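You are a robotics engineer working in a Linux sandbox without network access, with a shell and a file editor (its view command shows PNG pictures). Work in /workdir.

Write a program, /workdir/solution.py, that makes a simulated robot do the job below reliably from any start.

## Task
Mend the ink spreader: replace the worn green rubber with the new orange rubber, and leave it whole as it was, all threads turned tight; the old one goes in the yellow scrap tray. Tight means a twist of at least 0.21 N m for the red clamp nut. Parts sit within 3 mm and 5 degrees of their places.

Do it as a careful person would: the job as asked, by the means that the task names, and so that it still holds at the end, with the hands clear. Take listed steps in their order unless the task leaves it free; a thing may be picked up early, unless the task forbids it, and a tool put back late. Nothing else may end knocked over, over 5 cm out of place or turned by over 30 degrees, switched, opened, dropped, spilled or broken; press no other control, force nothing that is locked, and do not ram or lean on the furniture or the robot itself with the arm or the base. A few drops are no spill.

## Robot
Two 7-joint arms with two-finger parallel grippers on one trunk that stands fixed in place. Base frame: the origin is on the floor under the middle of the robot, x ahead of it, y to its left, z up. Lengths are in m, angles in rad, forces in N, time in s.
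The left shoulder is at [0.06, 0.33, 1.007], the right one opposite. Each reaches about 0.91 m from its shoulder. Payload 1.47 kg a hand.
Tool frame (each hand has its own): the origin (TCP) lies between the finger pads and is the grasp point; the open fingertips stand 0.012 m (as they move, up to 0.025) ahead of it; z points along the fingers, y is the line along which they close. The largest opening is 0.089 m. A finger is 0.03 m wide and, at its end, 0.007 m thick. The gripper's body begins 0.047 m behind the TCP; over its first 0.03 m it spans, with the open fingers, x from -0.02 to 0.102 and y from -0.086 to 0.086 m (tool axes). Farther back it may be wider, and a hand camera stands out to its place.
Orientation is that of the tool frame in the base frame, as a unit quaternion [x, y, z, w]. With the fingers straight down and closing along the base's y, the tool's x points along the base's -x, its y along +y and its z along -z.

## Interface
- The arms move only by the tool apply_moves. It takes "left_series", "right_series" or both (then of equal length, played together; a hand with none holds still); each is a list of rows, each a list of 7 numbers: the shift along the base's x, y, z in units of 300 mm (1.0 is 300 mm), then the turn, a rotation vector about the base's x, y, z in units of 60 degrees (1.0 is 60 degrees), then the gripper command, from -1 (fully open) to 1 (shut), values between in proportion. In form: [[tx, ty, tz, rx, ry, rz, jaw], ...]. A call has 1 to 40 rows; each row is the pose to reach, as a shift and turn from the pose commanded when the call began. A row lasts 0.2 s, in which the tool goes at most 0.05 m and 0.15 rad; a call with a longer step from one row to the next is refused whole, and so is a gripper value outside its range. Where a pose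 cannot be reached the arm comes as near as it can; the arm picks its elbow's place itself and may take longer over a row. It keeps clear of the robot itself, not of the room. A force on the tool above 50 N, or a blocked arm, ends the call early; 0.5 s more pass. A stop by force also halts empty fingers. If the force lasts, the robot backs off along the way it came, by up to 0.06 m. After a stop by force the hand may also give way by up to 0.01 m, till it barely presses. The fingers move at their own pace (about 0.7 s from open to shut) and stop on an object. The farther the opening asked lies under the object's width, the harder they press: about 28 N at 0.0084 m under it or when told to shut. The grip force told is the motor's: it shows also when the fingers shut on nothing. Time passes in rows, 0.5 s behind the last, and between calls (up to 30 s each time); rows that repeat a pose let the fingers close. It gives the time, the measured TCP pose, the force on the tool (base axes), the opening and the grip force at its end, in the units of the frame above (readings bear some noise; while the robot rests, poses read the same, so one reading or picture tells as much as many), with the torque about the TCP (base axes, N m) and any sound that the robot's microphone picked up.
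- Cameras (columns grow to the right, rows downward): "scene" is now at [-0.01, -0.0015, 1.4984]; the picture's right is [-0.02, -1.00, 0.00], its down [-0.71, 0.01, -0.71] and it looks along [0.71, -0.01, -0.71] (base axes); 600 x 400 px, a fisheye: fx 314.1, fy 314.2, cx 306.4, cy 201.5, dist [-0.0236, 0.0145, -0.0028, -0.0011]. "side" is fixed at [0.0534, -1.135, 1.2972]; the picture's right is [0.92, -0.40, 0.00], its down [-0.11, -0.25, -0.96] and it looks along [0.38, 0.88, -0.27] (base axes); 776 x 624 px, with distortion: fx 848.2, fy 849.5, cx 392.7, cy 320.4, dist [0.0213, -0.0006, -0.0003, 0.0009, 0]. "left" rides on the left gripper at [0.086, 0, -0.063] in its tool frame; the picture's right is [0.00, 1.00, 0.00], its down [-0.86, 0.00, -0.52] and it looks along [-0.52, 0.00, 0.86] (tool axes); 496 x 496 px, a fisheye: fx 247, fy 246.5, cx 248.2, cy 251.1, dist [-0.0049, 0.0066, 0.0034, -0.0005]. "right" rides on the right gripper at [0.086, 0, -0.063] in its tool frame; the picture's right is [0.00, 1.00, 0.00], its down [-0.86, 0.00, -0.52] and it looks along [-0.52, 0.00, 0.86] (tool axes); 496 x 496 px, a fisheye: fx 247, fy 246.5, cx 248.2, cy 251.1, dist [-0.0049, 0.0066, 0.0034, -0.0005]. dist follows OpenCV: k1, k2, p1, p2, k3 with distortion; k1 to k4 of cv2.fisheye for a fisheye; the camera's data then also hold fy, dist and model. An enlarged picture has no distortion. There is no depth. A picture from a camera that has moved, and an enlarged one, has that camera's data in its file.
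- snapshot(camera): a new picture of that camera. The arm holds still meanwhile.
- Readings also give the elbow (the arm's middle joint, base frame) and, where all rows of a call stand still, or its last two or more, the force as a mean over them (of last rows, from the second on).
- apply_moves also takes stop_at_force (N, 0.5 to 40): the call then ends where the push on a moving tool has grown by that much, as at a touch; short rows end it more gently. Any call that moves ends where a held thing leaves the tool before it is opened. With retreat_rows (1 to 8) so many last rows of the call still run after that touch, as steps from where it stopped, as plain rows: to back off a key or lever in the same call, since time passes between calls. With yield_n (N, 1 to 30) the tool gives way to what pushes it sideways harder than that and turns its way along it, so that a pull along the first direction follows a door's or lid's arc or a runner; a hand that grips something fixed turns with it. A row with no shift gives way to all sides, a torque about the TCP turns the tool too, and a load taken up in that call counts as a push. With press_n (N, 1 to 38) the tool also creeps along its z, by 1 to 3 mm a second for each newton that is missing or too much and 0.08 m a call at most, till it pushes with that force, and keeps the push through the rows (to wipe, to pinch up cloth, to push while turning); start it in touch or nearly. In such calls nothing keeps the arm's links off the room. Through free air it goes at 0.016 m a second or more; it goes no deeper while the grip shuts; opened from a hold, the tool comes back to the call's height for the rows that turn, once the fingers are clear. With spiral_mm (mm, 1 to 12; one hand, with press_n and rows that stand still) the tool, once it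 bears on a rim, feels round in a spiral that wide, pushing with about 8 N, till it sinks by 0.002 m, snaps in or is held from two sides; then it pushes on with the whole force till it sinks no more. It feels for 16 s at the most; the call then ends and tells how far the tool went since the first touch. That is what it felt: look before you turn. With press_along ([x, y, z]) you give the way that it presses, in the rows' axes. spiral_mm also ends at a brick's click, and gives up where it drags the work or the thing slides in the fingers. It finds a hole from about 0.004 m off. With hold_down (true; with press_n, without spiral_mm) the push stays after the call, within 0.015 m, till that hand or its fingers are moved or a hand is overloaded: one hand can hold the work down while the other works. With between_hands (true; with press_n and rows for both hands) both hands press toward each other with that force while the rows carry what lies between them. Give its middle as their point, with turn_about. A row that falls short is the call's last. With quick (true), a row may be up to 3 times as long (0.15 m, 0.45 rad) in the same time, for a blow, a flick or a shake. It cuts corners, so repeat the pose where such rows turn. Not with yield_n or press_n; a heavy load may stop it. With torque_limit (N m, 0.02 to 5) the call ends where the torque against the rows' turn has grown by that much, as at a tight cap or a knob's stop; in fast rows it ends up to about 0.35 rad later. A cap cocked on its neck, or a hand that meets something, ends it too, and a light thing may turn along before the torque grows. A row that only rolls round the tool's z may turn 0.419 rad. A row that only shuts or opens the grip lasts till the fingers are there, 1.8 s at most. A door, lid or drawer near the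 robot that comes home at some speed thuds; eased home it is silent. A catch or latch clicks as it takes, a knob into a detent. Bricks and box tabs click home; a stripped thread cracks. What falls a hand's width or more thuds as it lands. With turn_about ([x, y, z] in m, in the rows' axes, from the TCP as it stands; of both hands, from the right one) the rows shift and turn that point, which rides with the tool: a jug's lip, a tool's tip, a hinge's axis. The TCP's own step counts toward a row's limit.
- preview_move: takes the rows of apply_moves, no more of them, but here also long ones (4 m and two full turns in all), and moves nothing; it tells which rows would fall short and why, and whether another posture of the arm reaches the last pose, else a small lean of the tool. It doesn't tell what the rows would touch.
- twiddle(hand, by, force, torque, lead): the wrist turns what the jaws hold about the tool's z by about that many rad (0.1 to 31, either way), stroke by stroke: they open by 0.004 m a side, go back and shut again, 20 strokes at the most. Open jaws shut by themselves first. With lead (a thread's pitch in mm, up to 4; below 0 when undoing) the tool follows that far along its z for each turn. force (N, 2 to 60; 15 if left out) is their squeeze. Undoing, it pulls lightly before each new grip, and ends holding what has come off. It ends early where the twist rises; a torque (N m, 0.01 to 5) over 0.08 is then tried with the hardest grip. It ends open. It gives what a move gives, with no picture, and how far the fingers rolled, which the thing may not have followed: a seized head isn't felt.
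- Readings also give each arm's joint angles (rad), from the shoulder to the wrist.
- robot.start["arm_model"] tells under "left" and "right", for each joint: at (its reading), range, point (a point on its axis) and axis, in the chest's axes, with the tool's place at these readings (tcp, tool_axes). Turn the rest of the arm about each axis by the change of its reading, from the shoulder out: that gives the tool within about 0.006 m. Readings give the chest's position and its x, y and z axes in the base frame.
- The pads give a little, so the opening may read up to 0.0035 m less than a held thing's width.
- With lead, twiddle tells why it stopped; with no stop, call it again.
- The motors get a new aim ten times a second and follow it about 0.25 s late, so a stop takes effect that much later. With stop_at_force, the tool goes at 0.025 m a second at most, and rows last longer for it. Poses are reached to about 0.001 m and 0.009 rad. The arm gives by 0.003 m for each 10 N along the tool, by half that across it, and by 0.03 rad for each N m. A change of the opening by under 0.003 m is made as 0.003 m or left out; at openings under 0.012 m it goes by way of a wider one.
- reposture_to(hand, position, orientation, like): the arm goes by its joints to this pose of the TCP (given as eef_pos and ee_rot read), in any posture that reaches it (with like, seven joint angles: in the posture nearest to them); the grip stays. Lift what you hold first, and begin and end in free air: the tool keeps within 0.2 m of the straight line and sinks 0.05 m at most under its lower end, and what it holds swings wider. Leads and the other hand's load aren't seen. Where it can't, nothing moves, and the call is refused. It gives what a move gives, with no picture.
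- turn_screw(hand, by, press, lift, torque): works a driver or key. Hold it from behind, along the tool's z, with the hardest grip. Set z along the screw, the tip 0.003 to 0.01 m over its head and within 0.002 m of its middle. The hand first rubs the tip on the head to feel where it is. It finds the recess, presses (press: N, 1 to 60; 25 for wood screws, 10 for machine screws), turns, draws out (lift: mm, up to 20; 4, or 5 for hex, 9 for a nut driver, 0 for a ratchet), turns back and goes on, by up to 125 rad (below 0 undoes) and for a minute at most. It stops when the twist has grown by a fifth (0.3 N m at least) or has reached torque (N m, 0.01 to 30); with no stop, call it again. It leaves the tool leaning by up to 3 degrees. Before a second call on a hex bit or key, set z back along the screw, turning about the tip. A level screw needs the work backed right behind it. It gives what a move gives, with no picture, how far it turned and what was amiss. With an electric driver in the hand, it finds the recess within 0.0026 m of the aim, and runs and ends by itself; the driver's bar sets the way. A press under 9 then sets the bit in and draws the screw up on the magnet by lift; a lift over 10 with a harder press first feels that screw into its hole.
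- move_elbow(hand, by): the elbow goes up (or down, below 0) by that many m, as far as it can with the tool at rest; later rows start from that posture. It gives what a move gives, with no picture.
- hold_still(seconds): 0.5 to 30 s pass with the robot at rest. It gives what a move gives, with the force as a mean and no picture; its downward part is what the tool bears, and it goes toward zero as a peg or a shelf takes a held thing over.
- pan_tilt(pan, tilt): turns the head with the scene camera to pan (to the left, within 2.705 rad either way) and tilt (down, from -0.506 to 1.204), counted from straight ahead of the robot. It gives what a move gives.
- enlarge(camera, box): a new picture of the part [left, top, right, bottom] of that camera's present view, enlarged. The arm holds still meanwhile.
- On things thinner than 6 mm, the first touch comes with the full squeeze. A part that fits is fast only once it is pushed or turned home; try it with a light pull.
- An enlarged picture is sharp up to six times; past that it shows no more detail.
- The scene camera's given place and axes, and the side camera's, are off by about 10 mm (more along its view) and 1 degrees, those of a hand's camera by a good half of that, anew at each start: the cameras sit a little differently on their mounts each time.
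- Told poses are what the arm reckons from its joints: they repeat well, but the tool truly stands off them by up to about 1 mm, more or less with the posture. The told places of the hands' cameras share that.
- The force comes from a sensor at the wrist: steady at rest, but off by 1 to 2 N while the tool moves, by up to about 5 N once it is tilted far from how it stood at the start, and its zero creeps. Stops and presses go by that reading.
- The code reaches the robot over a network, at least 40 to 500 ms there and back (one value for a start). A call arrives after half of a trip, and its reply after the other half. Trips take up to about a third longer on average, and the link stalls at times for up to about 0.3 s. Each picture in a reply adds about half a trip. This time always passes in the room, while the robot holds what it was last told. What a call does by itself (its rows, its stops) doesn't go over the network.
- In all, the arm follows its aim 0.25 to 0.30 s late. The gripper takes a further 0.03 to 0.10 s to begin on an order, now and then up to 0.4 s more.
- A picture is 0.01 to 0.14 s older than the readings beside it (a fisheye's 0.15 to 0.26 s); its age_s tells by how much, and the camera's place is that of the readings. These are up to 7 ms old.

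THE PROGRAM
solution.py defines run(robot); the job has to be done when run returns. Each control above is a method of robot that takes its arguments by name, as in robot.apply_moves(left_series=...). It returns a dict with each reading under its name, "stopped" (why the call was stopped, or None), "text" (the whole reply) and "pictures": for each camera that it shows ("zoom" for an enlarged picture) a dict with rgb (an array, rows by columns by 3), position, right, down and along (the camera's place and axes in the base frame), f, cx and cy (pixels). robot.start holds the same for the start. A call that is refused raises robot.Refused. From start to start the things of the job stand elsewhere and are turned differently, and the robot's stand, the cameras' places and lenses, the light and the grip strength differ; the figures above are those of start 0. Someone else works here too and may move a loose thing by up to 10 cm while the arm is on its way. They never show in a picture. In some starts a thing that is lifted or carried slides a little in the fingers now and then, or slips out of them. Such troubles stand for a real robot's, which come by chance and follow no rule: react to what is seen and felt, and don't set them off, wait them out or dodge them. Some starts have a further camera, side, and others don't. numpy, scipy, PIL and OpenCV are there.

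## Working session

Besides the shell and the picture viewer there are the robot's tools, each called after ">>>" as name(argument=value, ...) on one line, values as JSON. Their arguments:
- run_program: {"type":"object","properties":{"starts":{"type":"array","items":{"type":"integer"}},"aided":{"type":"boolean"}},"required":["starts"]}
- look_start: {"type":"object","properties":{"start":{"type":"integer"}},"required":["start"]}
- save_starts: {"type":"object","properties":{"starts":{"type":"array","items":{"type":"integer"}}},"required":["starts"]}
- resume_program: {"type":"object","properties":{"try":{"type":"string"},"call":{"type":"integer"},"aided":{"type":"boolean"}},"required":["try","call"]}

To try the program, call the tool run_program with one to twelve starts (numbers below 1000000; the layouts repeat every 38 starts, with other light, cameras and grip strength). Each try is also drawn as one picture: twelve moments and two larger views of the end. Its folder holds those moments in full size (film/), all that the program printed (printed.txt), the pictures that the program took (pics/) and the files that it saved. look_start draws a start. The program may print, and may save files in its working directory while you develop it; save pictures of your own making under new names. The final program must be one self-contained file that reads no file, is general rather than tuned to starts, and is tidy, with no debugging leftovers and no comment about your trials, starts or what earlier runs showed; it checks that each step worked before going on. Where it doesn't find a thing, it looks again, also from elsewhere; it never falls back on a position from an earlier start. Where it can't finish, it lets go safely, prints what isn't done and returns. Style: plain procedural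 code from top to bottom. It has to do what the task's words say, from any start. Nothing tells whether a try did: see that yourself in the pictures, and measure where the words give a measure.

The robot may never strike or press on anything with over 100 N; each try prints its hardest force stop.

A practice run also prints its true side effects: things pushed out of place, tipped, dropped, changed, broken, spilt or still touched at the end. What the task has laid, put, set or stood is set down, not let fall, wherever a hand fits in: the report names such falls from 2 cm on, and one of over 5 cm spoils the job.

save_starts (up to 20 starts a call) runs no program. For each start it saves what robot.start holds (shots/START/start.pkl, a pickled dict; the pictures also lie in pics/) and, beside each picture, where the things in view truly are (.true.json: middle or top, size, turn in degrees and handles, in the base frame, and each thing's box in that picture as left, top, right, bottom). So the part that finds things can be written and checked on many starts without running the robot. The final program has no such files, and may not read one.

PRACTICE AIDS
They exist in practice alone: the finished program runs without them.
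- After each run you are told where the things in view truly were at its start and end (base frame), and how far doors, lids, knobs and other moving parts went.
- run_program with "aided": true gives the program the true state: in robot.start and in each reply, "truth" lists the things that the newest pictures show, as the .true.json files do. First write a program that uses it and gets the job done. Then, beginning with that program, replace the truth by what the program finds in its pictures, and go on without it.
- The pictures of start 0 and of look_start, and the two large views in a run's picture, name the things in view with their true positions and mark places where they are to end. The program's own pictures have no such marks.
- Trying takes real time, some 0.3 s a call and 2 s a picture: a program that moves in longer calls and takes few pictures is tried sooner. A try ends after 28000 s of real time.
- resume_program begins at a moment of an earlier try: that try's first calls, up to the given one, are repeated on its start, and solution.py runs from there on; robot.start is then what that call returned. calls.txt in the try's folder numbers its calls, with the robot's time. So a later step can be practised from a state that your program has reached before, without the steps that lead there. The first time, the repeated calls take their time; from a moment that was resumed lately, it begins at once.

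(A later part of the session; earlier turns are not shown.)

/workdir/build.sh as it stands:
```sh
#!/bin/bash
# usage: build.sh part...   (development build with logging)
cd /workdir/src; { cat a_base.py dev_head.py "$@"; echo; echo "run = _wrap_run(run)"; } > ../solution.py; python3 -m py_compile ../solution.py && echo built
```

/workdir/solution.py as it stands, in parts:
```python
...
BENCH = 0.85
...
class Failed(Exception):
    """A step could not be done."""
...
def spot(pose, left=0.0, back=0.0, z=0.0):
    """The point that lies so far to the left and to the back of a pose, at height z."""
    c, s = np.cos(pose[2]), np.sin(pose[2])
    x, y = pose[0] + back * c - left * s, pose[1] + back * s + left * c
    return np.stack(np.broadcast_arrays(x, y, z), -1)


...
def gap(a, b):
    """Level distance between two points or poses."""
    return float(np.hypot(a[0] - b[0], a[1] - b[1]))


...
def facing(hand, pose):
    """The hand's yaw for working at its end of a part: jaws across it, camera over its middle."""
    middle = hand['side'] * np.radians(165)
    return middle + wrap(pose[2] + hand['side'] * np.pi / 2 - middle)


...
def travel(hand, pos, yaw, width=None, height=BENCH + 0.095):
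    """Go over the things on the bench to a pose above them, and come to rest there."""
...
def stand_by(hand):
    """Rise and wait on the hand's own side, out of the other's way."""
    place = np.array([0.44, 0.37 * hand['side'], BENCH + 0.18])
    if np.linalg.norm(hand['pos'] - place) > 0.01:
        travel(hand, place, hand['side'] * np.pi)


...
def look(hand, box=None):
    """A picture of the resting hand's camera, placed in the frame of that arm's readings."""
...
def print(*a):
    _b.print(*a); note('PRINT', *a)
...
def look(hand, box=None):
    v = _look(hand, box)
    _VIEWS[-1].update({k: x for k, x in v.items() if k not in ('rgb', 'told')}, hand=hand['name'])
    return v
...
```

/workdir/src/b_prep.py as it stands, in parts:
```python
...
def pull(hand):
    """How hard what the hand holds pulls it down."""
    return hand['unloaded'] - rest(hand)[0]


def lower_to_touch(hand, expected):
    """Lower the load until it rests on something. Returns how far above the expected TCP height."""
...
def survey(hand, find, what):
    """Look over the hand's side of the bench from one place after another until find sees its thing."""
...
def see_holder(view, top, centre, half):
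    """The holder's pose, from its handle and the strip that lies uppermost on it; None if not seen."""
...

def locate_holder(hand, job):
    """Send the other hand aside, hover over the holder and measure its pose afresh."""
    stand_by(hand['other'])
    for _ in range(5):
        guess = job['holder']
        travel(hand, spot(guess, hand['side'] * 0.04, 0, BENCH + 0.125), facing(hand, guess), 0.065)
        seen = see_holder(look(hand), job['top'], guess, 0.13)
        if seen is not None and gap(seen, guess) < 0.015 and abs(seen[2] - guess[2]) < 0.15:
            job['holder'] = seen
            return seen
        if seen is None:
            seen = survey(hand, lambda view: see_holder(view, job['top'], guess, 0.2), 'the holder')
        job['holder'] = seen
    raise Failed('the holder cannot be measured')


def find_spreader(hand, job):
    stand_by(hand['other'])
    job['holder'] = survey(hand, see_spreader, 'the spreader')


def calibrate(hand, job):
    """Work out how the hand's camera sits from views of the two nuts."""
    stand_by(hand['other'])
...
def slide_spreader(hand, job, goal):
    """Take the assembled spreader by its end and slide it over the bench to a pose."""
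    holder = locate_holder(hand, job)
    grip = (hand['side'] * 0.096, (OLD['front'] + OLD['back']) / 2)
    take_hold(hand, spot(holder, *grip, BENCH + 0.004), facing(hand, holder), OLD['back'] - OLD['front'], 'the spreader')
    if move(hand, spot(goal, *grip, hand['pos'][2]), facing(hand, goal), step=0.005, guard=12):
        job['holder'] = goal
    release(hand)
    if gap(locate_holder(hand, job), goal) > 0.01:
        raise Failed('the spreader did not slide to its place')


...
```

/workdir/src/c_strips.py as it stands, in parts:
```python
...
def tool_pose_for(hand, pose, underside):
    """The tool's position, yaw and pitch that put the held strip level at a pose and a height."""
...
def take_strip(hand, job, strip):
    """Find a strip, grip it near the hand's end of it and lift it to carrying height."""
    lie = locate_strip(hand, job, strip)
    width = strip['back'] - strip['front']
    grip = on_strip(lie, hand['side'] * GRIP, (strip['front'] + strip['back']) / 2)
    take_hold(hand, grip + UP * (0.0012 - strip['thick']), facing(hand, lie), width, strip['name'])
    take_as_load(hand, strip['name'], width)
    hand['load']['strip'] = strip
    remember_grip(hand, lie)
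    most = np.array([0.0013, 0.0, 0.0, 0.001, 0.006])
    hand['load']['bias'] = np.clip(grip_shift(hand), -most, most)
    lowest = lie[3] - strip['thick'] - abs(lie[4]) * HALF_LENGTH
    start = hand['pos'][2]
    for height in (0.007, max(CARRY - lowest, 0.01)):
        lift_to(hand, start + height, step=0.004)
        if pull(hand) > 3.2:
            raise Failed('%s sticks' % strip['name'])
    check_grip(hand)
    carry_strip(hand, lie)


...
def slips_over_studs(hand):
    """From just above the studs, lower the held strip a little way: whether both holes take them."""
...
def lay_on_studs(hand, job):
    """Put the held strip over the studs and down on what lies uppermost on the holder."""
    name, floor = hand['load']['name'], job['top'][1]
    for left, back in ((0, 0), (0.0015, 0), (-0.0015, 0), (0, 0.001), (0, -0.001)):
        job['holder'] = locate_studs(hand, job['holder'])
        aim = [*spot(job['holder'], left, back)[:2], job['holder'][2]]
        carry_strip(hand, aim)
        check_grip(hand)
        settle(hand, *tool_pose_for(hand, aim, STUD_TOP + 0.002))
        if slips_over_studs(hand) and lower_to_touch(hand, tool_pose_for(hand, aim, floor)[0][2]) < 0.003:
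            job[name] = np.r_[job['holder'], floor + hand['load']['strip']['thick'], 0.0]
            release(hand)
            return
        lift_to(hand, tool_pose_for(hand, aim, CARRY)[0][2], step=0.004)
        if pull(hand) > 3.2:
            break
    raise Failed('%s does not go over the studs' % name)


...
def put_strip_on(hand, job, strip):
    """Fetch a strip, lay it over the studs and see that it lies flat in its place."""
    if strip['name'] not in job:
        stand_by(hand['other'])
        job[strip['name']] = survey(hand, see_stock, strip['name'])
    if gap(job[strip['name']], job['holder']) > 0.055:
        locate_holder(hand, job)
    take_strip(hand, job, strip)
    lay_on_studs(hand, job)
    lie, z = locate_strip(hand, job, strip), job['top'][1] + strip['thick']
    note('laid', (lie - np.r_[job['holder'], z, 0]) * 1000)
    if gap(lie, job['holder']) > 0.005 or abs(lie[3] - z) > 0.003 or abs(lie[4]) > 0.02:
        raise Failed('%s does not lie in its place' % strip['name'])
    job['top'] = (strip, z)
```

```bash
cd /workdir/src; python3 - <<'EOF'
s=open('b_prep.py').read()
a=s.index('def locate_holder('); b=s.index('def find_spreader(')
s=s[:a]+'''def locate_holder(hand, job):
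    """Send the other hand aside, hover over the holder and measure its pose afresh.

    While something lies across it and hides it, the pose last measured stands.
    """
    stand_by(hand['other'])
    for _ in range(4):
        guess = job['holder']
        travel(hand, spot(guess, hand['side'] * 0.04, 0, BENCH + 0.125), facing(hand, guess), 0.065)
        seen = see_holder(look(hand), job['top'], guess, 0.13)
        if seen is None:
            try:
                job['holder'] = survey(hand, lambda view: see_holder(view, job['top'], guess, 0.2), 'the holder')
            except Failed:
                break
        else:
            job['holder'] = seen
            if gap(seen, guess) < 0.015 and abs(seen[2] - guess[2]) < 0.15:
                break
    return job['holder']


'''+s[b:]
s=s.replace("hand['side'] * 0.096","hand['side'] * 0.099")
open('b_prep.py','w').write(s)
s=open('c_strips.py').read()
s=s.replace('''        if slips_over_studs(hand) and lower_to_touch(hand, tool_pose_for(hand, aim, floor)[0][2]) < 0.003:
''','''        if slips_over_studs(hand):
            lower_to_touch(hand, tool_pose_for(hand, aim, floor)[0][2])
''').replace('''        if pull(hand) > 3.2:
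            break
    raise Failed('%s does not go over''','''    raise Failed('%s does not go over''')
s=s.replace('''    if gap(job[strip['name']], job['holder']) > 0.055:
        locate_holder(hand, job)
''','''    if gap(job[strip['name']], job['holder']) > 0.04:
        locate_holder(hand, job)
''')
open('c_strips.py','w').write(s)
EOF
cd ..; ./build.sh a_edges.py b_prep.py c_strips.py d_nuts.py e_main.py; cat > undefined.py <<'EOF'
import ast, sys, builtins, symtable
src=open(sys.argv[1]).read(); top=symtable.symtable(src,'s','exec')
g={s.get_name() for s in top.get_symbols() if s.is_assigned() or s.is_imported() or s.is_namespace()}
used=set()
def walk(t):
    for s in t.get_symbols():
        if s.is_referenced() and (s.is_global() or t is top):
            used.add(s.get_name())
            if s.get_name() not in g and not hasattr(builtins,s.get_name()): print('undefined',s.get_name(),'in',t.get_name())
    for c in t.get_children(): walk(c)
walk(top); print('unused:',sorted(g-used))
EOF
python3 undefined.py solution.py
```

```text
built
unused: []
```

>>> run_program(starts=[38,62,72,54], aided=true)

```text
start 38: the program ran to its end; ended at 662 s after 432 calls; force stops 0; side effects: none; picture: runs/014_start38/film.png
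truly, at the start (base frame, m): spreader holder middle [0.624, -0.012, 0.868], turned -73.0 degrees; new orange rubber middle [0.542, 0.289, 0.87], turned -84.0 degrees; clamp bar middle [0.589, -0.022, 0.871], turned -73.0 degrees; red clamp nut middle [0.568, 0.047, 0.881], turned -73.0 degrees; red clamp nut middle [0.61, -0.091, 0.881], turned -73.0 degrees; worn green rubber middle [0.58, -0.025, 0.862], turned -73.0 degrees; scrap top [0.552, -0.3, 0.854], turned -90.0 degrees; rubber stock board middle [0.542, 0.289, 0.858], turned -84.0 degrees; yellow scrap tray middle [0.552, -0.3, 0.862], turned -90.0 degrees
truly, at the end (base frame, m): spreader holder middle [0.621, -0.012, 0.868], turned -72.0 degrees; new orange rubber middle [0.542, 0.289, 0.87], turned -84.0 degrees; clamp bar middle [0.644, -0.003, 0.876], turned -72.0 degrees; red clamp nut middle [0.621, 0.076, 0.856], turned -146.0 degrees; red clamp nut middle [0.672, -0.085, 0.856], turned -4.0 degrees; worn green rubber middle [0.553, -0.298, 0.858], turned -90.0 degrees; scrap top [0.552, -0.3, 0.854], turned -90.0 degrees; yellow scrap tray middle [0.552, -0.3, 0.862], turned -90.0 degrees; rubber stock board middle [0.542, 0.289, 0.858], turned -84.0 degrees; first near wing screw middle [0.388, -0.646, 0.875], turned to 0.0 degrees (shut 0.0, open 180.0); first near register stop middle [0.392, -0.646, 0.843], slid to 0.0 (shut -0.04, open 0.04); front panel of the first station middle [0.627, -0.632, 0.85], its own corners [[0.588, -0.475, 0.85], [0.584, -0.775, 0.85], [0.69, -0.799, 0.85], [0.702, -0.481, 0.85]], 100% lying open; small squeegee middle [0.737, 0.62, 0.884], turned -90.0 degrees
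truly, parts that move: first near wing screw turns from 0 (shut) to 180 (open) degrees: 0 at the start, 0 to 0 on the way, 0 at the end; first near register stop slides from -40 (shut) to 40 (open) mm: 0 at the start, 0 to 0 on the way, 0 at the end
Trouble: the worn rubber slipped from the fingers.
Trouble: the scrap tray cannot be measured.
Trouble: the scrap tray cannot be measured.
Trouble: the scrap tray cannot be measured.
Trouble: the scrap tray cannot be measured.
Not done: put the worn rubber in the scrap tray; put the new rubber on; put the clamp bar on; put the left nut on; put the right nut on; tighten the nuts; slide the spreader back; see that the spreader is whole.

start 62: the program ran to its end; ended at 811 s after 497 calls; force stops 0; side effects: none; picture: runs/014_start62/film.png
truly, at the start (base frame, m): spreader holder middle [0.726, 0.09, 0.868], turned -97.0 degrees; new orange rubber middle [0.643, 0.372, 0.87], turned -93.0 degrees; clamp bar middle [0.69, 0.095, 0.871], turned -97.0 degrees; red clamp nut middle [0.698, 0.166, 0.881], turned -97.0 degrees; red clamp nut middle [0.681, 0.023, 0.881], turned -97.0 degrees; worn green rubber middle [0.681, 0.096, 0.862], turned -97.0 degrees; scrap top [0.631, -0.186, 0.854], turned -88.0 degrees; yellow scrap tray middle [0.631, -0.186, 0.862], turned -88.0 degrees
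truly, at the end (base frame, m): spreader holder middle [0.608, 0.093, 0.868], turned -97.0 degrees; new orange rubber middle [0.563, 0.099, 0.862], turned -97.0 degrees; clamp bar middle [0.571, 0.097, 0.871], turned -97.0 degrees; red clamp nut middle [0.58, 0.169, 0.882], turned 58.0 degrees; red clamp nut middle [0.624, 0.007, 0.856], turned -75.0 degrees; worn green rubber middle [0.632, -0.187, 0.858], turned -88.0 degrees; scrap top [0.631, -0.186, 0.854], turned -88.0 degrees; first near wing screw middle [0.488, -0.546, 0.875], turned to 0.0 degrees (shut 0.0, open 180.0); first near register stop middle [0.492, -0.546, 0.843], slid to 0.0 (shut -0.04, open 0.04); rubber stock board middle [0.643, 0.372, 0.858], turned -93.0 degrees; yellow scrap tray middle [0.631, -0.186, 0.862], turned -88.0 degrees; front panel of the first station middle [0.727, -0.532, 0.85], its own corners [[0.688, -0.375, 0.85], [0.684, -0.675, 0.85], [0.79, -0.699, 0.85], [0.802, -0.381, 0.85]], 100% lying open
truly, parts that move: first near wing screw turns from 0 (shut) to 180 (open) degrees: 0 at the start, 0 to 0 on the way, 0 at the end; first near register stop slides from -40 (shut) to 40 (open) mm: 0 at the start, 0 to 0 on the way, 0 at the end
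Trouble: the right nut cannot be measured.
Trouble: the right nut cannot be measured.
Trouble: the right nut cannot be measured.
Trouble: the right nut cannot be measured.
Trouble: the right nut cannot be measured.
Not done: put the right nut on; tighten the nuts; slide the spreader back; see that the spreader is whole.

start 72: the program ran to its end; ended at 612 s after 346 calls; force stops 0; side effects: none; picture: runs/014_start72/film.png
truly, at the start (base frame, m): spreader holder middle [0.552, 0.001, 0.868], turned -50.0 degrees; new orange rubber middle [0.504, 0.28, 0.87], turned -84.0 degrees; clamp bar middle [0.524, -0.022, 0.871], turned -50.0 degrees; red clamp nut middle [0.478, 0.033, 0.881], turned -50.0 degrees; red clamp nut middle [0.57, -0.078, 0.881], turned -50.0 degrees; worn green rubber middle [0.517, -0.028, 0.862], turned -50.0 degrees; scrap top [0.503, -0.288, 0.854], turned -94.0 degrees; yellow scrap tray middle [0.503, -0.288, 0.862], turned -94.0 degrees; rubber stock board middle [0.504, 0.28, 0.858], turned -84.0 degrees
truly, at the end (base frame, m): spreader holder middle [0.553, 0.002, 0.868], turned -49.0 degrees; new orange rubber middle [0.518, -0.028, 0.862], turned -49.0 degrees; clamp bar middle [0.526, -0.022, 0.871], turned -49.0 degrees; red clamp nut middle [0.515, 0.082, 0.856], turned -90.0 degrees; red clamp nut middle [0.626, -0.047, 0.856], turned 30.0 degrees; worn green rubber middle [0.503, -0.287, 0.858], turned -94.0 degrees; scrap top [0.503, -0.288, 0.854], turned -94.0 degrees; yellow scrap tray middle [0.503, -0.288, 0.862], turned -94.0 degrees; rubber stock board middle [0.504, 0.28, 0.858], turned -84.0 degrees; first near wing screw middle [0.338, -0.646, 0.875], turned to 0.0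 degrees (shut 0.0, open 180.0); front panel of the first station middle [0.577, -0.632, 0.85], its own corners [[0.538, -0.475, 0.85], [0.534, -0.775, 0.85], [0.64, -0.799, 0.85], [0.652, -0.481, 0.85]], 100% lying open; first near register stop middle [0.342, -0.646, 0.843], slid to 0.0 (shut -0.04, open 0.04); small squeegee middle [0.687, 0.62, 0.884], turned -90.0 degrees; middle panel of the first station middle [0.739, -0.647, 0.85], its own corners [[0.7, -0.492, 0.85], [0.697, -0.79, 0.85], [0.801, -0.81, 0.85], [0.814, -0.5, 0.85]], 100% lying open
truly, parts that move: first near wing screw turns from 0 (shut) to 180 (open) degrees: 0 at the start, 0 to 0 on the way, 0 at the end; first near register stop slides from -40 (shut) to 40 (open) mm: 0 at the start, 0 to 0 on the way, 0 at the end
Trouble: the clamp bar does not lie in its place.
Trouble: the clamp bar was not gripped.
Trouble: the clamp bar was not gripped.
Trouble: the clamp bar was not gripped.
Trouble: the clamp bar was not gripped.
Not done: put the clamp bar on; put the left nut on; put the right nut on; tighten the nuts; slide the spreader back; see that the spreader is whole.

start 54: the program ran to its end; ended at 8 s after 6 calls; force stops 0; side effects: none; picture: runs/014_start54/film.png
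truly, at the start (base frame, m): spreader holder middle [0.669, -0.085, 0.868], turned -140.0 degrees; new orange rubber middle [0.66, 0.235, 0.87], turned -80.0 degrees; clamp bar middle [0.645, -0.057, 0.871], turned -140.0 degrees; red clamp nut middle [0.7, -0.01, 0.881], turned -140.0 degrees; red clamp nut middle [0.59, -0.104, 0.881], turned -140.0 degrees; worn green rubber middle [0.639, -0.05, 0.862], turned -140.0 degrees; scrap top [0.652, -0.35, 0.854], turned -90.0 degrees; yellow scrap tray middle [0.652, -0.35, 0.862], turned -90.0 degrees
truly, at the end (base frame, m): spreader holder middle [0.669, -0.085, 0.868], turned -140.0 degrees; new orange rubber middle [0.66, 0.235, 0.87], turned -80.0 degrees; clamp bar middle [0.645, -0.057, 0.871], turned -140.0 degrees; red clamp nut middle [0.7, -0.01, 0.881], turned -140.0 degrees; red clamp nut middle [0.59, -0.104, 0.881], turned -140.0 degrees; worn green rubber middle [0.639, -0.05, 0.862], turned -140.0 degrees; scrap top [0.652, -0.35, 0.854], turned -90.0 degrees; yellow scrap tray middle [0.652, -0.35, 0.862], turned -90.0 degrees; rubber stock board middle [0.66, 0.235, 0.858], turned -80.0 degrees
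Trouble: the left hand cannot get to its place.
Trouble: the left hand cannot get to its place.
Trouble: the left hand cannot get to its place.
Trouble: the left hand cannot get to its place.
Trouble: the left hand cannot get to its place.
Nothing is done: the spreader was not found.
```

```bash
cd /workdir; cat > lg.sh <<'EOF'
#!/bin/bash
# lg.sh run from to : compact log
awk -v a=$2 -v b=$3 '/^[0-9]/{n=$1} n>=a && n<=b' runs/$1/log.txt | sed 's/apply //; s/look<look<//; s/ g=[0-9.]*//; s/: the force on the tool changed.*//' | cut -c1-${4:-190}
EOF
chmod +x lg.sh; cat runs/014_start54/log.txt | cut -c1-420; echo; grep -n 'PRINT\|STEP' runs/014_start38/log.txt | cut -c1-100;  grep  '## tray' runs/014_start38/log.txt | head -12
```

```text
1 apply travel<stand_by<find_spreader l t=2.9 p=[0.4089, 0.4708, 1.0743] yaw=89.9 pit=-0.0 F=[-0.3, -0.2, 0.2] T=[0.02, -0.05, 0.0] w=0.0887 g=0.0 q7=3.056
2 apply travel<stand_by<find_spreader l t=4.5 p=[0.409, 0.4717, 1.0733] yaw=89.9 pit=-0.0 F=[0.1, 0.0, -0.1] T=[-0.01, 0.0, 0.0] w=0.0887 g=0.0 q7=3.058 !! left hand out of reach, approached as far as the arm can: row 1 (row 1: the arm would meet the robot's body; s
## PRINT Trouble: the left hand cannot get to its place.
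3 apply travel<stand_by<find_spreader l t=5.3 p=[0.409, 0.4717, 1.0734] yaw=89.9 pit=-0.0 F=[0.2, 0.1, -0.1] T=[-0.02, 0.02, 0.0] w=0.0887 g=0.0 q7=3.058 !! left hand out of reach, approached as far as the arm can: row 1 (row 1: the arm would meet the robot's body; s
## PRINT Trouble: the left hand cannot get to its place.
4 apply travel<stand_by<find_spreader l t=6.1 p=[0.409, 0.4717, 1.0734] yaw=89.9 pit=-0.0 F=[0.3, 0.1, -0.1] T=[-0.02, 0.04, 0.0] w=0.0887 g=0.1 q7=3.058 !! left hand out of reach, approached as far as the arm can: row 1 (row 1: the arm would meet the robot's body; s
## PRINT Trouble: the left hand cannot get to its place.
5 apply travel<stand_by<find_spreader l t=6.9 p=[0.409, 0.4717, 1.0734] yaw=89.9 pit=-0.0 F=[0.2, 0.0, 0.0] T=[-0.01, 0.03, 0.01] w=0.0887 g=0.0 q7=3.058 !! left hand out of reach, approached as far as the arm can: row 1 (row 1: the arm would meet the robot's body; s
## PRINT Trouble: the left hand cannot get to its place.
6 apply travel<stand_by<find_spreader l t=7.7 p=[0.409, 0.4717, 1.0734] yaw=89.9 pit=-0.0 F=[0.2, 0.1, 0.0] T=[-0.03, 0.02, 0.0] w=0.0887 g=0.0 q7=3.058 !! left hand out of reach, approached as far as the arm can: row 1 (row 1: the arm would meet the robot's body; s
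## PRINT Trouble: the left hand cannot get to its place.
## PRINT Nothing is done: the spreader was not found.
## real 5.2392

6:## STEP calibrate the first camera 4 6.3000
22:## STEP bring the spreader within reach 17 24.6000
27:## STEP feel its height with the first hand 20 29.4000
35:## STEP calibrate the second camera 25 40.0000
51:## STEP feel its height with the second hand 38 57.7000
60:## STEP loosen the nuts 44 70.0000
93:## STEP take the left nut off 71 110.8000
147:## STEP take the right nut off 119 206.2000
201:## STEP take the clamp bar off 167 303.7000
233:## STEP put the worn rubber in the scrap tray 189 332.2000
254:## PRINT Trouble: the worn rubber slipped from the fingers.
369:## PRINT Trouble: the scrap tray cannot be measured.
445:## PRINT Trouble: the scrap tray cannot be measured.
521:## PRINT Trouble: the scrap tray cannot be measured.
597:## PRINT Trouble: the scrap tray cannot be measured.
598:## PRINT Not done: put the worn rubber in the scrap tray; put the new rubber on; put the clamp b
## tray [ 0.554 -0.3   -0.   ] 0.5237
## tray [ 0.552 -0.3   -0.   ] 0.5685
## tray [ 0.552 -0.298 -0.   ] 0.5708
## tray [ 0.552 -0.3   -0.   ] 0.4276
## tray [ 0.554 -0.3   -0.   ] 0.3859
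## tray [ 0.554 -0.298 -0.   ] 0.3859
## tray [ 0.552 -0.298 -0.   ] 0.3153
## tray [ 0.552 -0.3   -0.   ] 0.4739
## tray [ 0.552 -0.298 -0.   ] 0.4261
## tray [ 0.554 -0.3   -0.   ] 0.3931
## tray [ 0.554 -0.298 -0.   ] 0.3982
## tray [ 0.552 -0.298 -0.   ] 0.3153
```

```bash
cd /workdir; grep '##' runs/014_start72/log.txt | cut -c1-170 | head -120
```

```text
## STEP calibrate the first camera 4 6.6000
## calib 11 [ -2.9371   1.795   -0.5529   6.2972  -4.6518  -3.5396  -0.4434 524.483
## STEP bring the spreader within reach 17 26.6000
## holder [ 0.5245 -0.0237  0.6981] 0.7394 [ 0.5243 -0.0223  0.7023] [0.7778 0.5556 1.     1.     0.2083 0.1667]
## STEP feel its height with the first hand 19 30.2000
## holder [ 0.5243 -0.0238  0.6981] 0.7361 [ 0.5243 -0.0223  0.7023] [0.8056 0.5833 1.     1.     0.3333 0.1667]
## rise -0.0006
## STEP calibrate the second camera 24 41.5000
## calib 10 [ -2.5408   2.8249  -1.6922   5.6935  -7.3483  -4.7762   0.207  524.758
## STEP feel its height with the second hand 37 60.6000
## holder [ 0.5248 -0.0228  0.6981] 0.7351 [ 0.5247 -0.0229  0.6886] [0.8194 0.7222 1.     1.     0.1667 0.1667]
## rise -0.0003
## STEP loosen the nuts 43 73.8000
## holder [ 0.5247 -0.0214  0.6981] 0.7365 [ 0.5248 -0.0229  0.6891] [0.8056 0.6944 1.     1.     0.2083 0.4167]
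## nut [-0.2056  0.3418  0.0541]
## nut [-1.1653  0.4172  0.0797]
## loosened [-0.05  0.   -0.03]
## loosened [0.05 0.01 0.  ]
## STEP take the left nut off 70 116.6000
## holder [ 0.5248 -0.0229  0.6981] 0.7424 [ 0.5242 -0.0213  0.7038] [0.8333 0.4861 0.9722 1.     0.2917 0.125 ]
## nut [ 0.5679 -0.2088  0.4968]
## pull -0.2000
## touch -0.0003
## STEP take the right nut off 118 218.6000
## holder [ 0.5257 -0.0213  0.6981] 0.7959 [ 0.5253 -0.0217  0.7009] [0.9306 0.75   1.     1.     0.7083 0.25  ]
## nut [0.6286 0.4106 0.4867]
## pull 0.2000
## touch 0.0008
## STEP take the clamp bar off 166 320.9000
## holder [ 0.5253 -0.0217  0.6981] 0.9069 [ 0.5249 -0.0224  0.7145] [1.     0.9306 1.     1.     0.6667 0.4167]
## see the clamp bar 0.8848 [ 0.5248 -0.0221  0.7147  0.875  -0.0003] [1.     0.9028 1.     1.     0.7917 0.6667]
## grip [-0.1737  0.0078  0.1343  0.092   7.6559] [0.75   0.7083    nan 1.        nan 0.5833]
## grip [ 1.0531  0.111   1.0879  0.6922 -1.3513] [0.7083 0.6944    nan 1.        nan 1.    ]
## grip [ 0.8589 -0.51    2.0833  0.5716 -4.8832] [0.7361 0.7222    nan 1.        nan 1.    ]
## touch 0.0001
## STEP put the worn rubber in the scrap tray 188 352.1000
## tray [ 0.504  -0.288  -0.0873] 0.7129
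## tray [ 0.504  -0.288  -0.0873] 0.7206
## see the worn rubber 0.7587 [ 0.5245 -0.022   0.7157  0.8669  0.0001] [0.8472 0.8333 1.     1.     0.375  0.8333]
## grip [ 0.5241  0.2602 -1.9456  1.0469 -4.4648] [0.5833 0.6944    nan 0.8056    nan 0.7917]
## grip [-0.9188  0.3176 -1.5731 -0.3571 -2.0955] [0.5556 0.75      nan 1.        nan 1.    ]
## grip [-0.2727 -0.1138  1.0722 -0.7505 -5.347 ] [0.625  0.7222    nan 1.        nan 0.9167]
## touch -0.0001
## see the worn rubber 0.8210 [ 0.5124 -0.2886 -0.0766  0.863  -0.0003] [0.7639 1.     1.     0.9167 1.     1.    ]
## tray [ 0.504  -0.288  -0.0873] 0.4879
## in tray [0.0258 0.1103 0.    ] [ 0.5124 -0.2886 -0.0766  0.863  -0.0003]
## STEP put the new rubber on 217 395.9000
## holder [ 0.5249 -0.0224  0.733 ] 0.8773 [ 0.5242 -0.0214  0.7277] [1.     0.9583 0.9722 1.     0.75   0.2917]
## see the new rubber 0.8907 [0.5129 0.2805 0.1091 0.875  0.0001] [1.     1.     0.9722 1.     0.9583 0.9583]
## grip [ 0.6156  0.3492  2.4507 -0.1547  1.3252] [0.7778 0.7222 1.        nan 1.        nan]
## grip [ 1.0704  0.7062  2.8553 -0.2716  0.2269] [0.7778 0.7222 0.9722    nan 1.        nan]
## stud [ 0.3 -0.2  0. ] 0.7693
## stud [ 0.2 -1.   0. ] 0.7562
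## studs apart 0.1445
## grip [-0.0028 -0.2301  0.6423  0.048   2.8836] [0.7778 0.7639 0.9722    nan 1.        nan]
## push -0.2000 0.0927
## push 0.0000 0.0510
## push -0.5000 0.0141
## touch 0.0170
## see the new rubber 0.8315 [ 0.5243 -0.0213  0.7269  0.867   0.0013] [0.9861 0.9722 1.     1.     0.7083 0.625 ]
## laid [-0.1369  0.703   3.4098  0.0277  1.3307]
## STEP put the clamp bar on 258 453.4000
## holder [ 0.5259 -0.022   0.733 ] 0.8798 [ 0.5242 -0.0214  0.7271] [0.9861 0.9583 0.9444 1.     0.7917 0.625 ]
## see the clamp bar 0.8922 [0.5695 0.0171 0.734  0.8796 0.0056] [1. 1. 1. 1. 1. 1.]
## grip [-0.5527  0.06    3.3785  0.2982 -0.2766] [0.7778 0.7778 1.        nan 1.        nan]
## grip [-0.526   0.1816  3.3744  0.5499 -0.3938] [0.7778 0.6806 1.        nan 1.        nan]
## stud [-0.2 -0.2  0. ] 0.8224
## stud [ 0.1 -1.   0. ] 0.8110
## studs apart 0.1448
## grip [-1.4157  0.348   0.2564  1.1961 -1.8089] [0.75   0.7639 1.        nan 0.875     nan]
## push 0.7000 0.1049
## push 0.2000 0.0520
## push 0.3000 0.0768
## touch 0.0018
## see the clamp bar 0.8406 [ 0.5258 -0.0246  0.7192  0.8767 -0.0004] [0.6667 0.4583 1.     0.2778 0.2083 0.5   ]
## see the clamp bar 0.8050 [ 0.5241 -0.0231  0.7256  0.8793 -0.0416] [0.9306 0.5417 0.2778 1.     0.4583 0.7917]
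## see the clamp bar 0.7479 [ 0.5171 -0.0129  0.7287  0.855   0.0299] [0.0972 0.8056 0.4444 0.2222 0.4167 0.2917]
## see the clamp bar 0.7610 [ 0.5242 -0.0231  0.724   0.8781 -0.0504] [0.6944 0.4583 0.     1.     0.1667 0.75  ]
## see the clamp bar 0.7526 [ 0.5299 -0.0276  0.7247  0.8876 -0.051 ] [0.875  0.8333 1.     0.4444 0.2083 0.375 ]
## see the clamp bar 0.7795 [ 0.5251 -0.0248  0.7143  0.875  -0.0002] [0.9861 1.     1.     0.     0.5833 0.2917]
## see the clamp bar 0.7758 [ 0.5255 -0.0218  0.7202  0.884  -0.0243] [1.     1.     1.     0.3056 0.7083 0.7083]
## see the clamp bar 0.7958 [ 0.5251 -0.0245  0.714   0.8756  0.0019] [0.9861 1.     1.     0.     0.6667 0.25  ]
## see the clamp bar 0.7779 [ 0.5256 -0.0219  0.7209  0.8839 -0.028 ] [1.     1.     1.     1.     0.75   0.8333]
## see the clamp bar 0.7419 [ 0.5245 -0.0231  0.7159  0.883  -0.0009] [0.8194 0.375  0.3056 1.     0.25   0.8333]
## see the clamp bar 0.7203 [ 0.5237 -0.0227  0.7226  0.8795 -0.0503] [0.5972 0.125  0.5    0.6111 0.2917 0.5833]
## see the clamp bar 0.7467 [ 0.5239 -0.0234  0.7242  0.8751 -0.0751] [0.4444 0.4444 0.     0.6667 0.     0.75  ]
## see the clamp bar 0.7781 [ 0.524  -0.0232  0.7213  0.879  -0.0429] [0.6806 0.3889 0.8333 1.     0.2083 0.875 ]
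## see the clamp bar 0.7081 [ 0.5294 -0.0273  0.7246  0.8892 -0.073 ] [0.8472 0.7639 1.     0.5556 0.4167 0.25  ]
## laid [  5.2427  -5.3192  -0.4328  14.1833 -73.0443]
## PRINT Trouble: the clamp bar does not lie in its place.
## see the clamp bar 0.7227 [ 0.5321 -0.0302  0.7243  0.8891 -0.0307] [0.9028 0.8472 0.6667 0.8333 0.2917 0.3333]
## PRINT Trouble: the clamp bar was not gripped.
## see the clamp bar 0.7172 [ 0.524  -0.0207  0.7215  0.8874 -0.0069] [0.9028 0.6389 0.4722 1.     0.2917 0.25  ]
## PRINT Trouble: the clamp bar was not gripped.
## see the clamp bar 0.7298 [ 0.5245 -0.0214  0.7179  0.885  -0.0003] [0.9028 0.3056 0.1389 1.     0.7083 0.5833]
## see the clamp bar 0.7148 [ 0.5302 -0.0273  0.7227  0.8894 -0.0585] [0.8472 0.8333 1.     0.75   0.2083 0.25  ]
## see the clamp bar 0.7498 [ 0.5108 -0.0076  0.7246  0.8619 -0.1854] [0.375  0.5139 0.     0.1389 0.3333 0.2083]
## see the clamp bar 0.7741 [ 0.5244 -0.0228  0.7231  0.8794 -0.0372] [0.7917 0.3056 0.     1.     0.25   0.8333]
## see the clamp bar 0.7151 [ 0.5302 -0.0272  0.7226  0.8895 -0.0599] [0.8333 0.8333 1.     0.75   0.25   0.25  ]
## see the clamp bar 0.8685 [ 0.5259 -0.0199  0.7158  0.8874 -0.0081] [1.     1.     1.     0.9444 0.625  0.7083]
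## see the clamp bar 0.7342 [ 0.5246 -0.0217  0.7129  0.8851  0.0003] [0.8889 0.4444 0.2778 1.     0.6667 0.625 ]
## see the clamp bar 0.7135 [ 0.53   -0.027   0.7217  0.889  -0.0644] [0.8194 0.8333 0.6944 0.5833 0.1667 0.25  ]
## see the clamp bar 0.7406 [ 0.5094 -0.0058  0.7192  0.8608 -0.2063] [0.2778 0.8333 0.0278 0.25   0.25   0.3333]
## see the clamp bar 0.7839 [ 0.5244 -0.0229  0.7217  0.8792 -0.0405] [0.8333 0.5278 0.25   1.     0.2917 0.6667]
## see the clamp bar 0.7180 [ 0.5337 -0.031   0.7213  0.8941 -0.046 ] [0.9583 0.8611 1.        nan 0.5417 0.25  ]
## PRINT Trouble: the clamp bar was not gripped.
## see the clamp bar 0.7038 [ 0.5241 -0.0199  0.7146  0.8903 -0.0009] [0.9028 0.7778 0.4444 1.     0.2083 0.2917]
## see the clamp bar 0.7112 [ 0.5243 -0.0202  0.7163  0.888  -0.0042] [0.9167 0.8194 0.1944 1.     0.2917 0.3333]
## see the clamp bar 0.7670 [ 0.5124 -0.0082  0.7134  0.8621 -0.1793] [0.2639 0.5972 0.1111 0.3056 0.375  0.4583]
## see the clamp bar 0.8060 [ 0.5246 -0.0225  0.7166  0.8788 -0.0434] [0.7083 0.1806 0.     1.     0.375  0.7917]
## see the clamp bar 0.7252 [ 0.5235 -0.0192  0.7173  0.8866 -0.054 ] [0.7639 0.7361 0.3056 1.     0.5    0.1667]
## see the clamp bar 0.8300 [ 0.5252 -0.0164  0.7053  0.894   0.0091] [0.9028 1.     0.9722 0.3056 0.7917 0.4167]
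## see the clamp bar 0.8415 [ 0.5258 -0.0195  0.7097  0.8874 -0.0112] [0.9861 1.     1.     1.     0.75   0.5417]
## see the clamp bar 0.7347 [ 0.5249 -0.0209  0.7116  0.8856 -0.0019] [0.9306 0.4028 0.25   1.     0.625  0.5833]
## see the clamp bar 0.7295 [ 0.5234 -0.0189  0.717   0.8855 -0.0558] [0.8611 0.7361 0.6389 1.     0.5833 0.1667]
## PRINT Trouble: the clamp bar was not gripped.
## PRINT Not done: put the clamp bar on; put the left nut on; put the right nut on; tighten the nuts; slide the spreader back; see that the spreader is whole.
## real 779.1674
```

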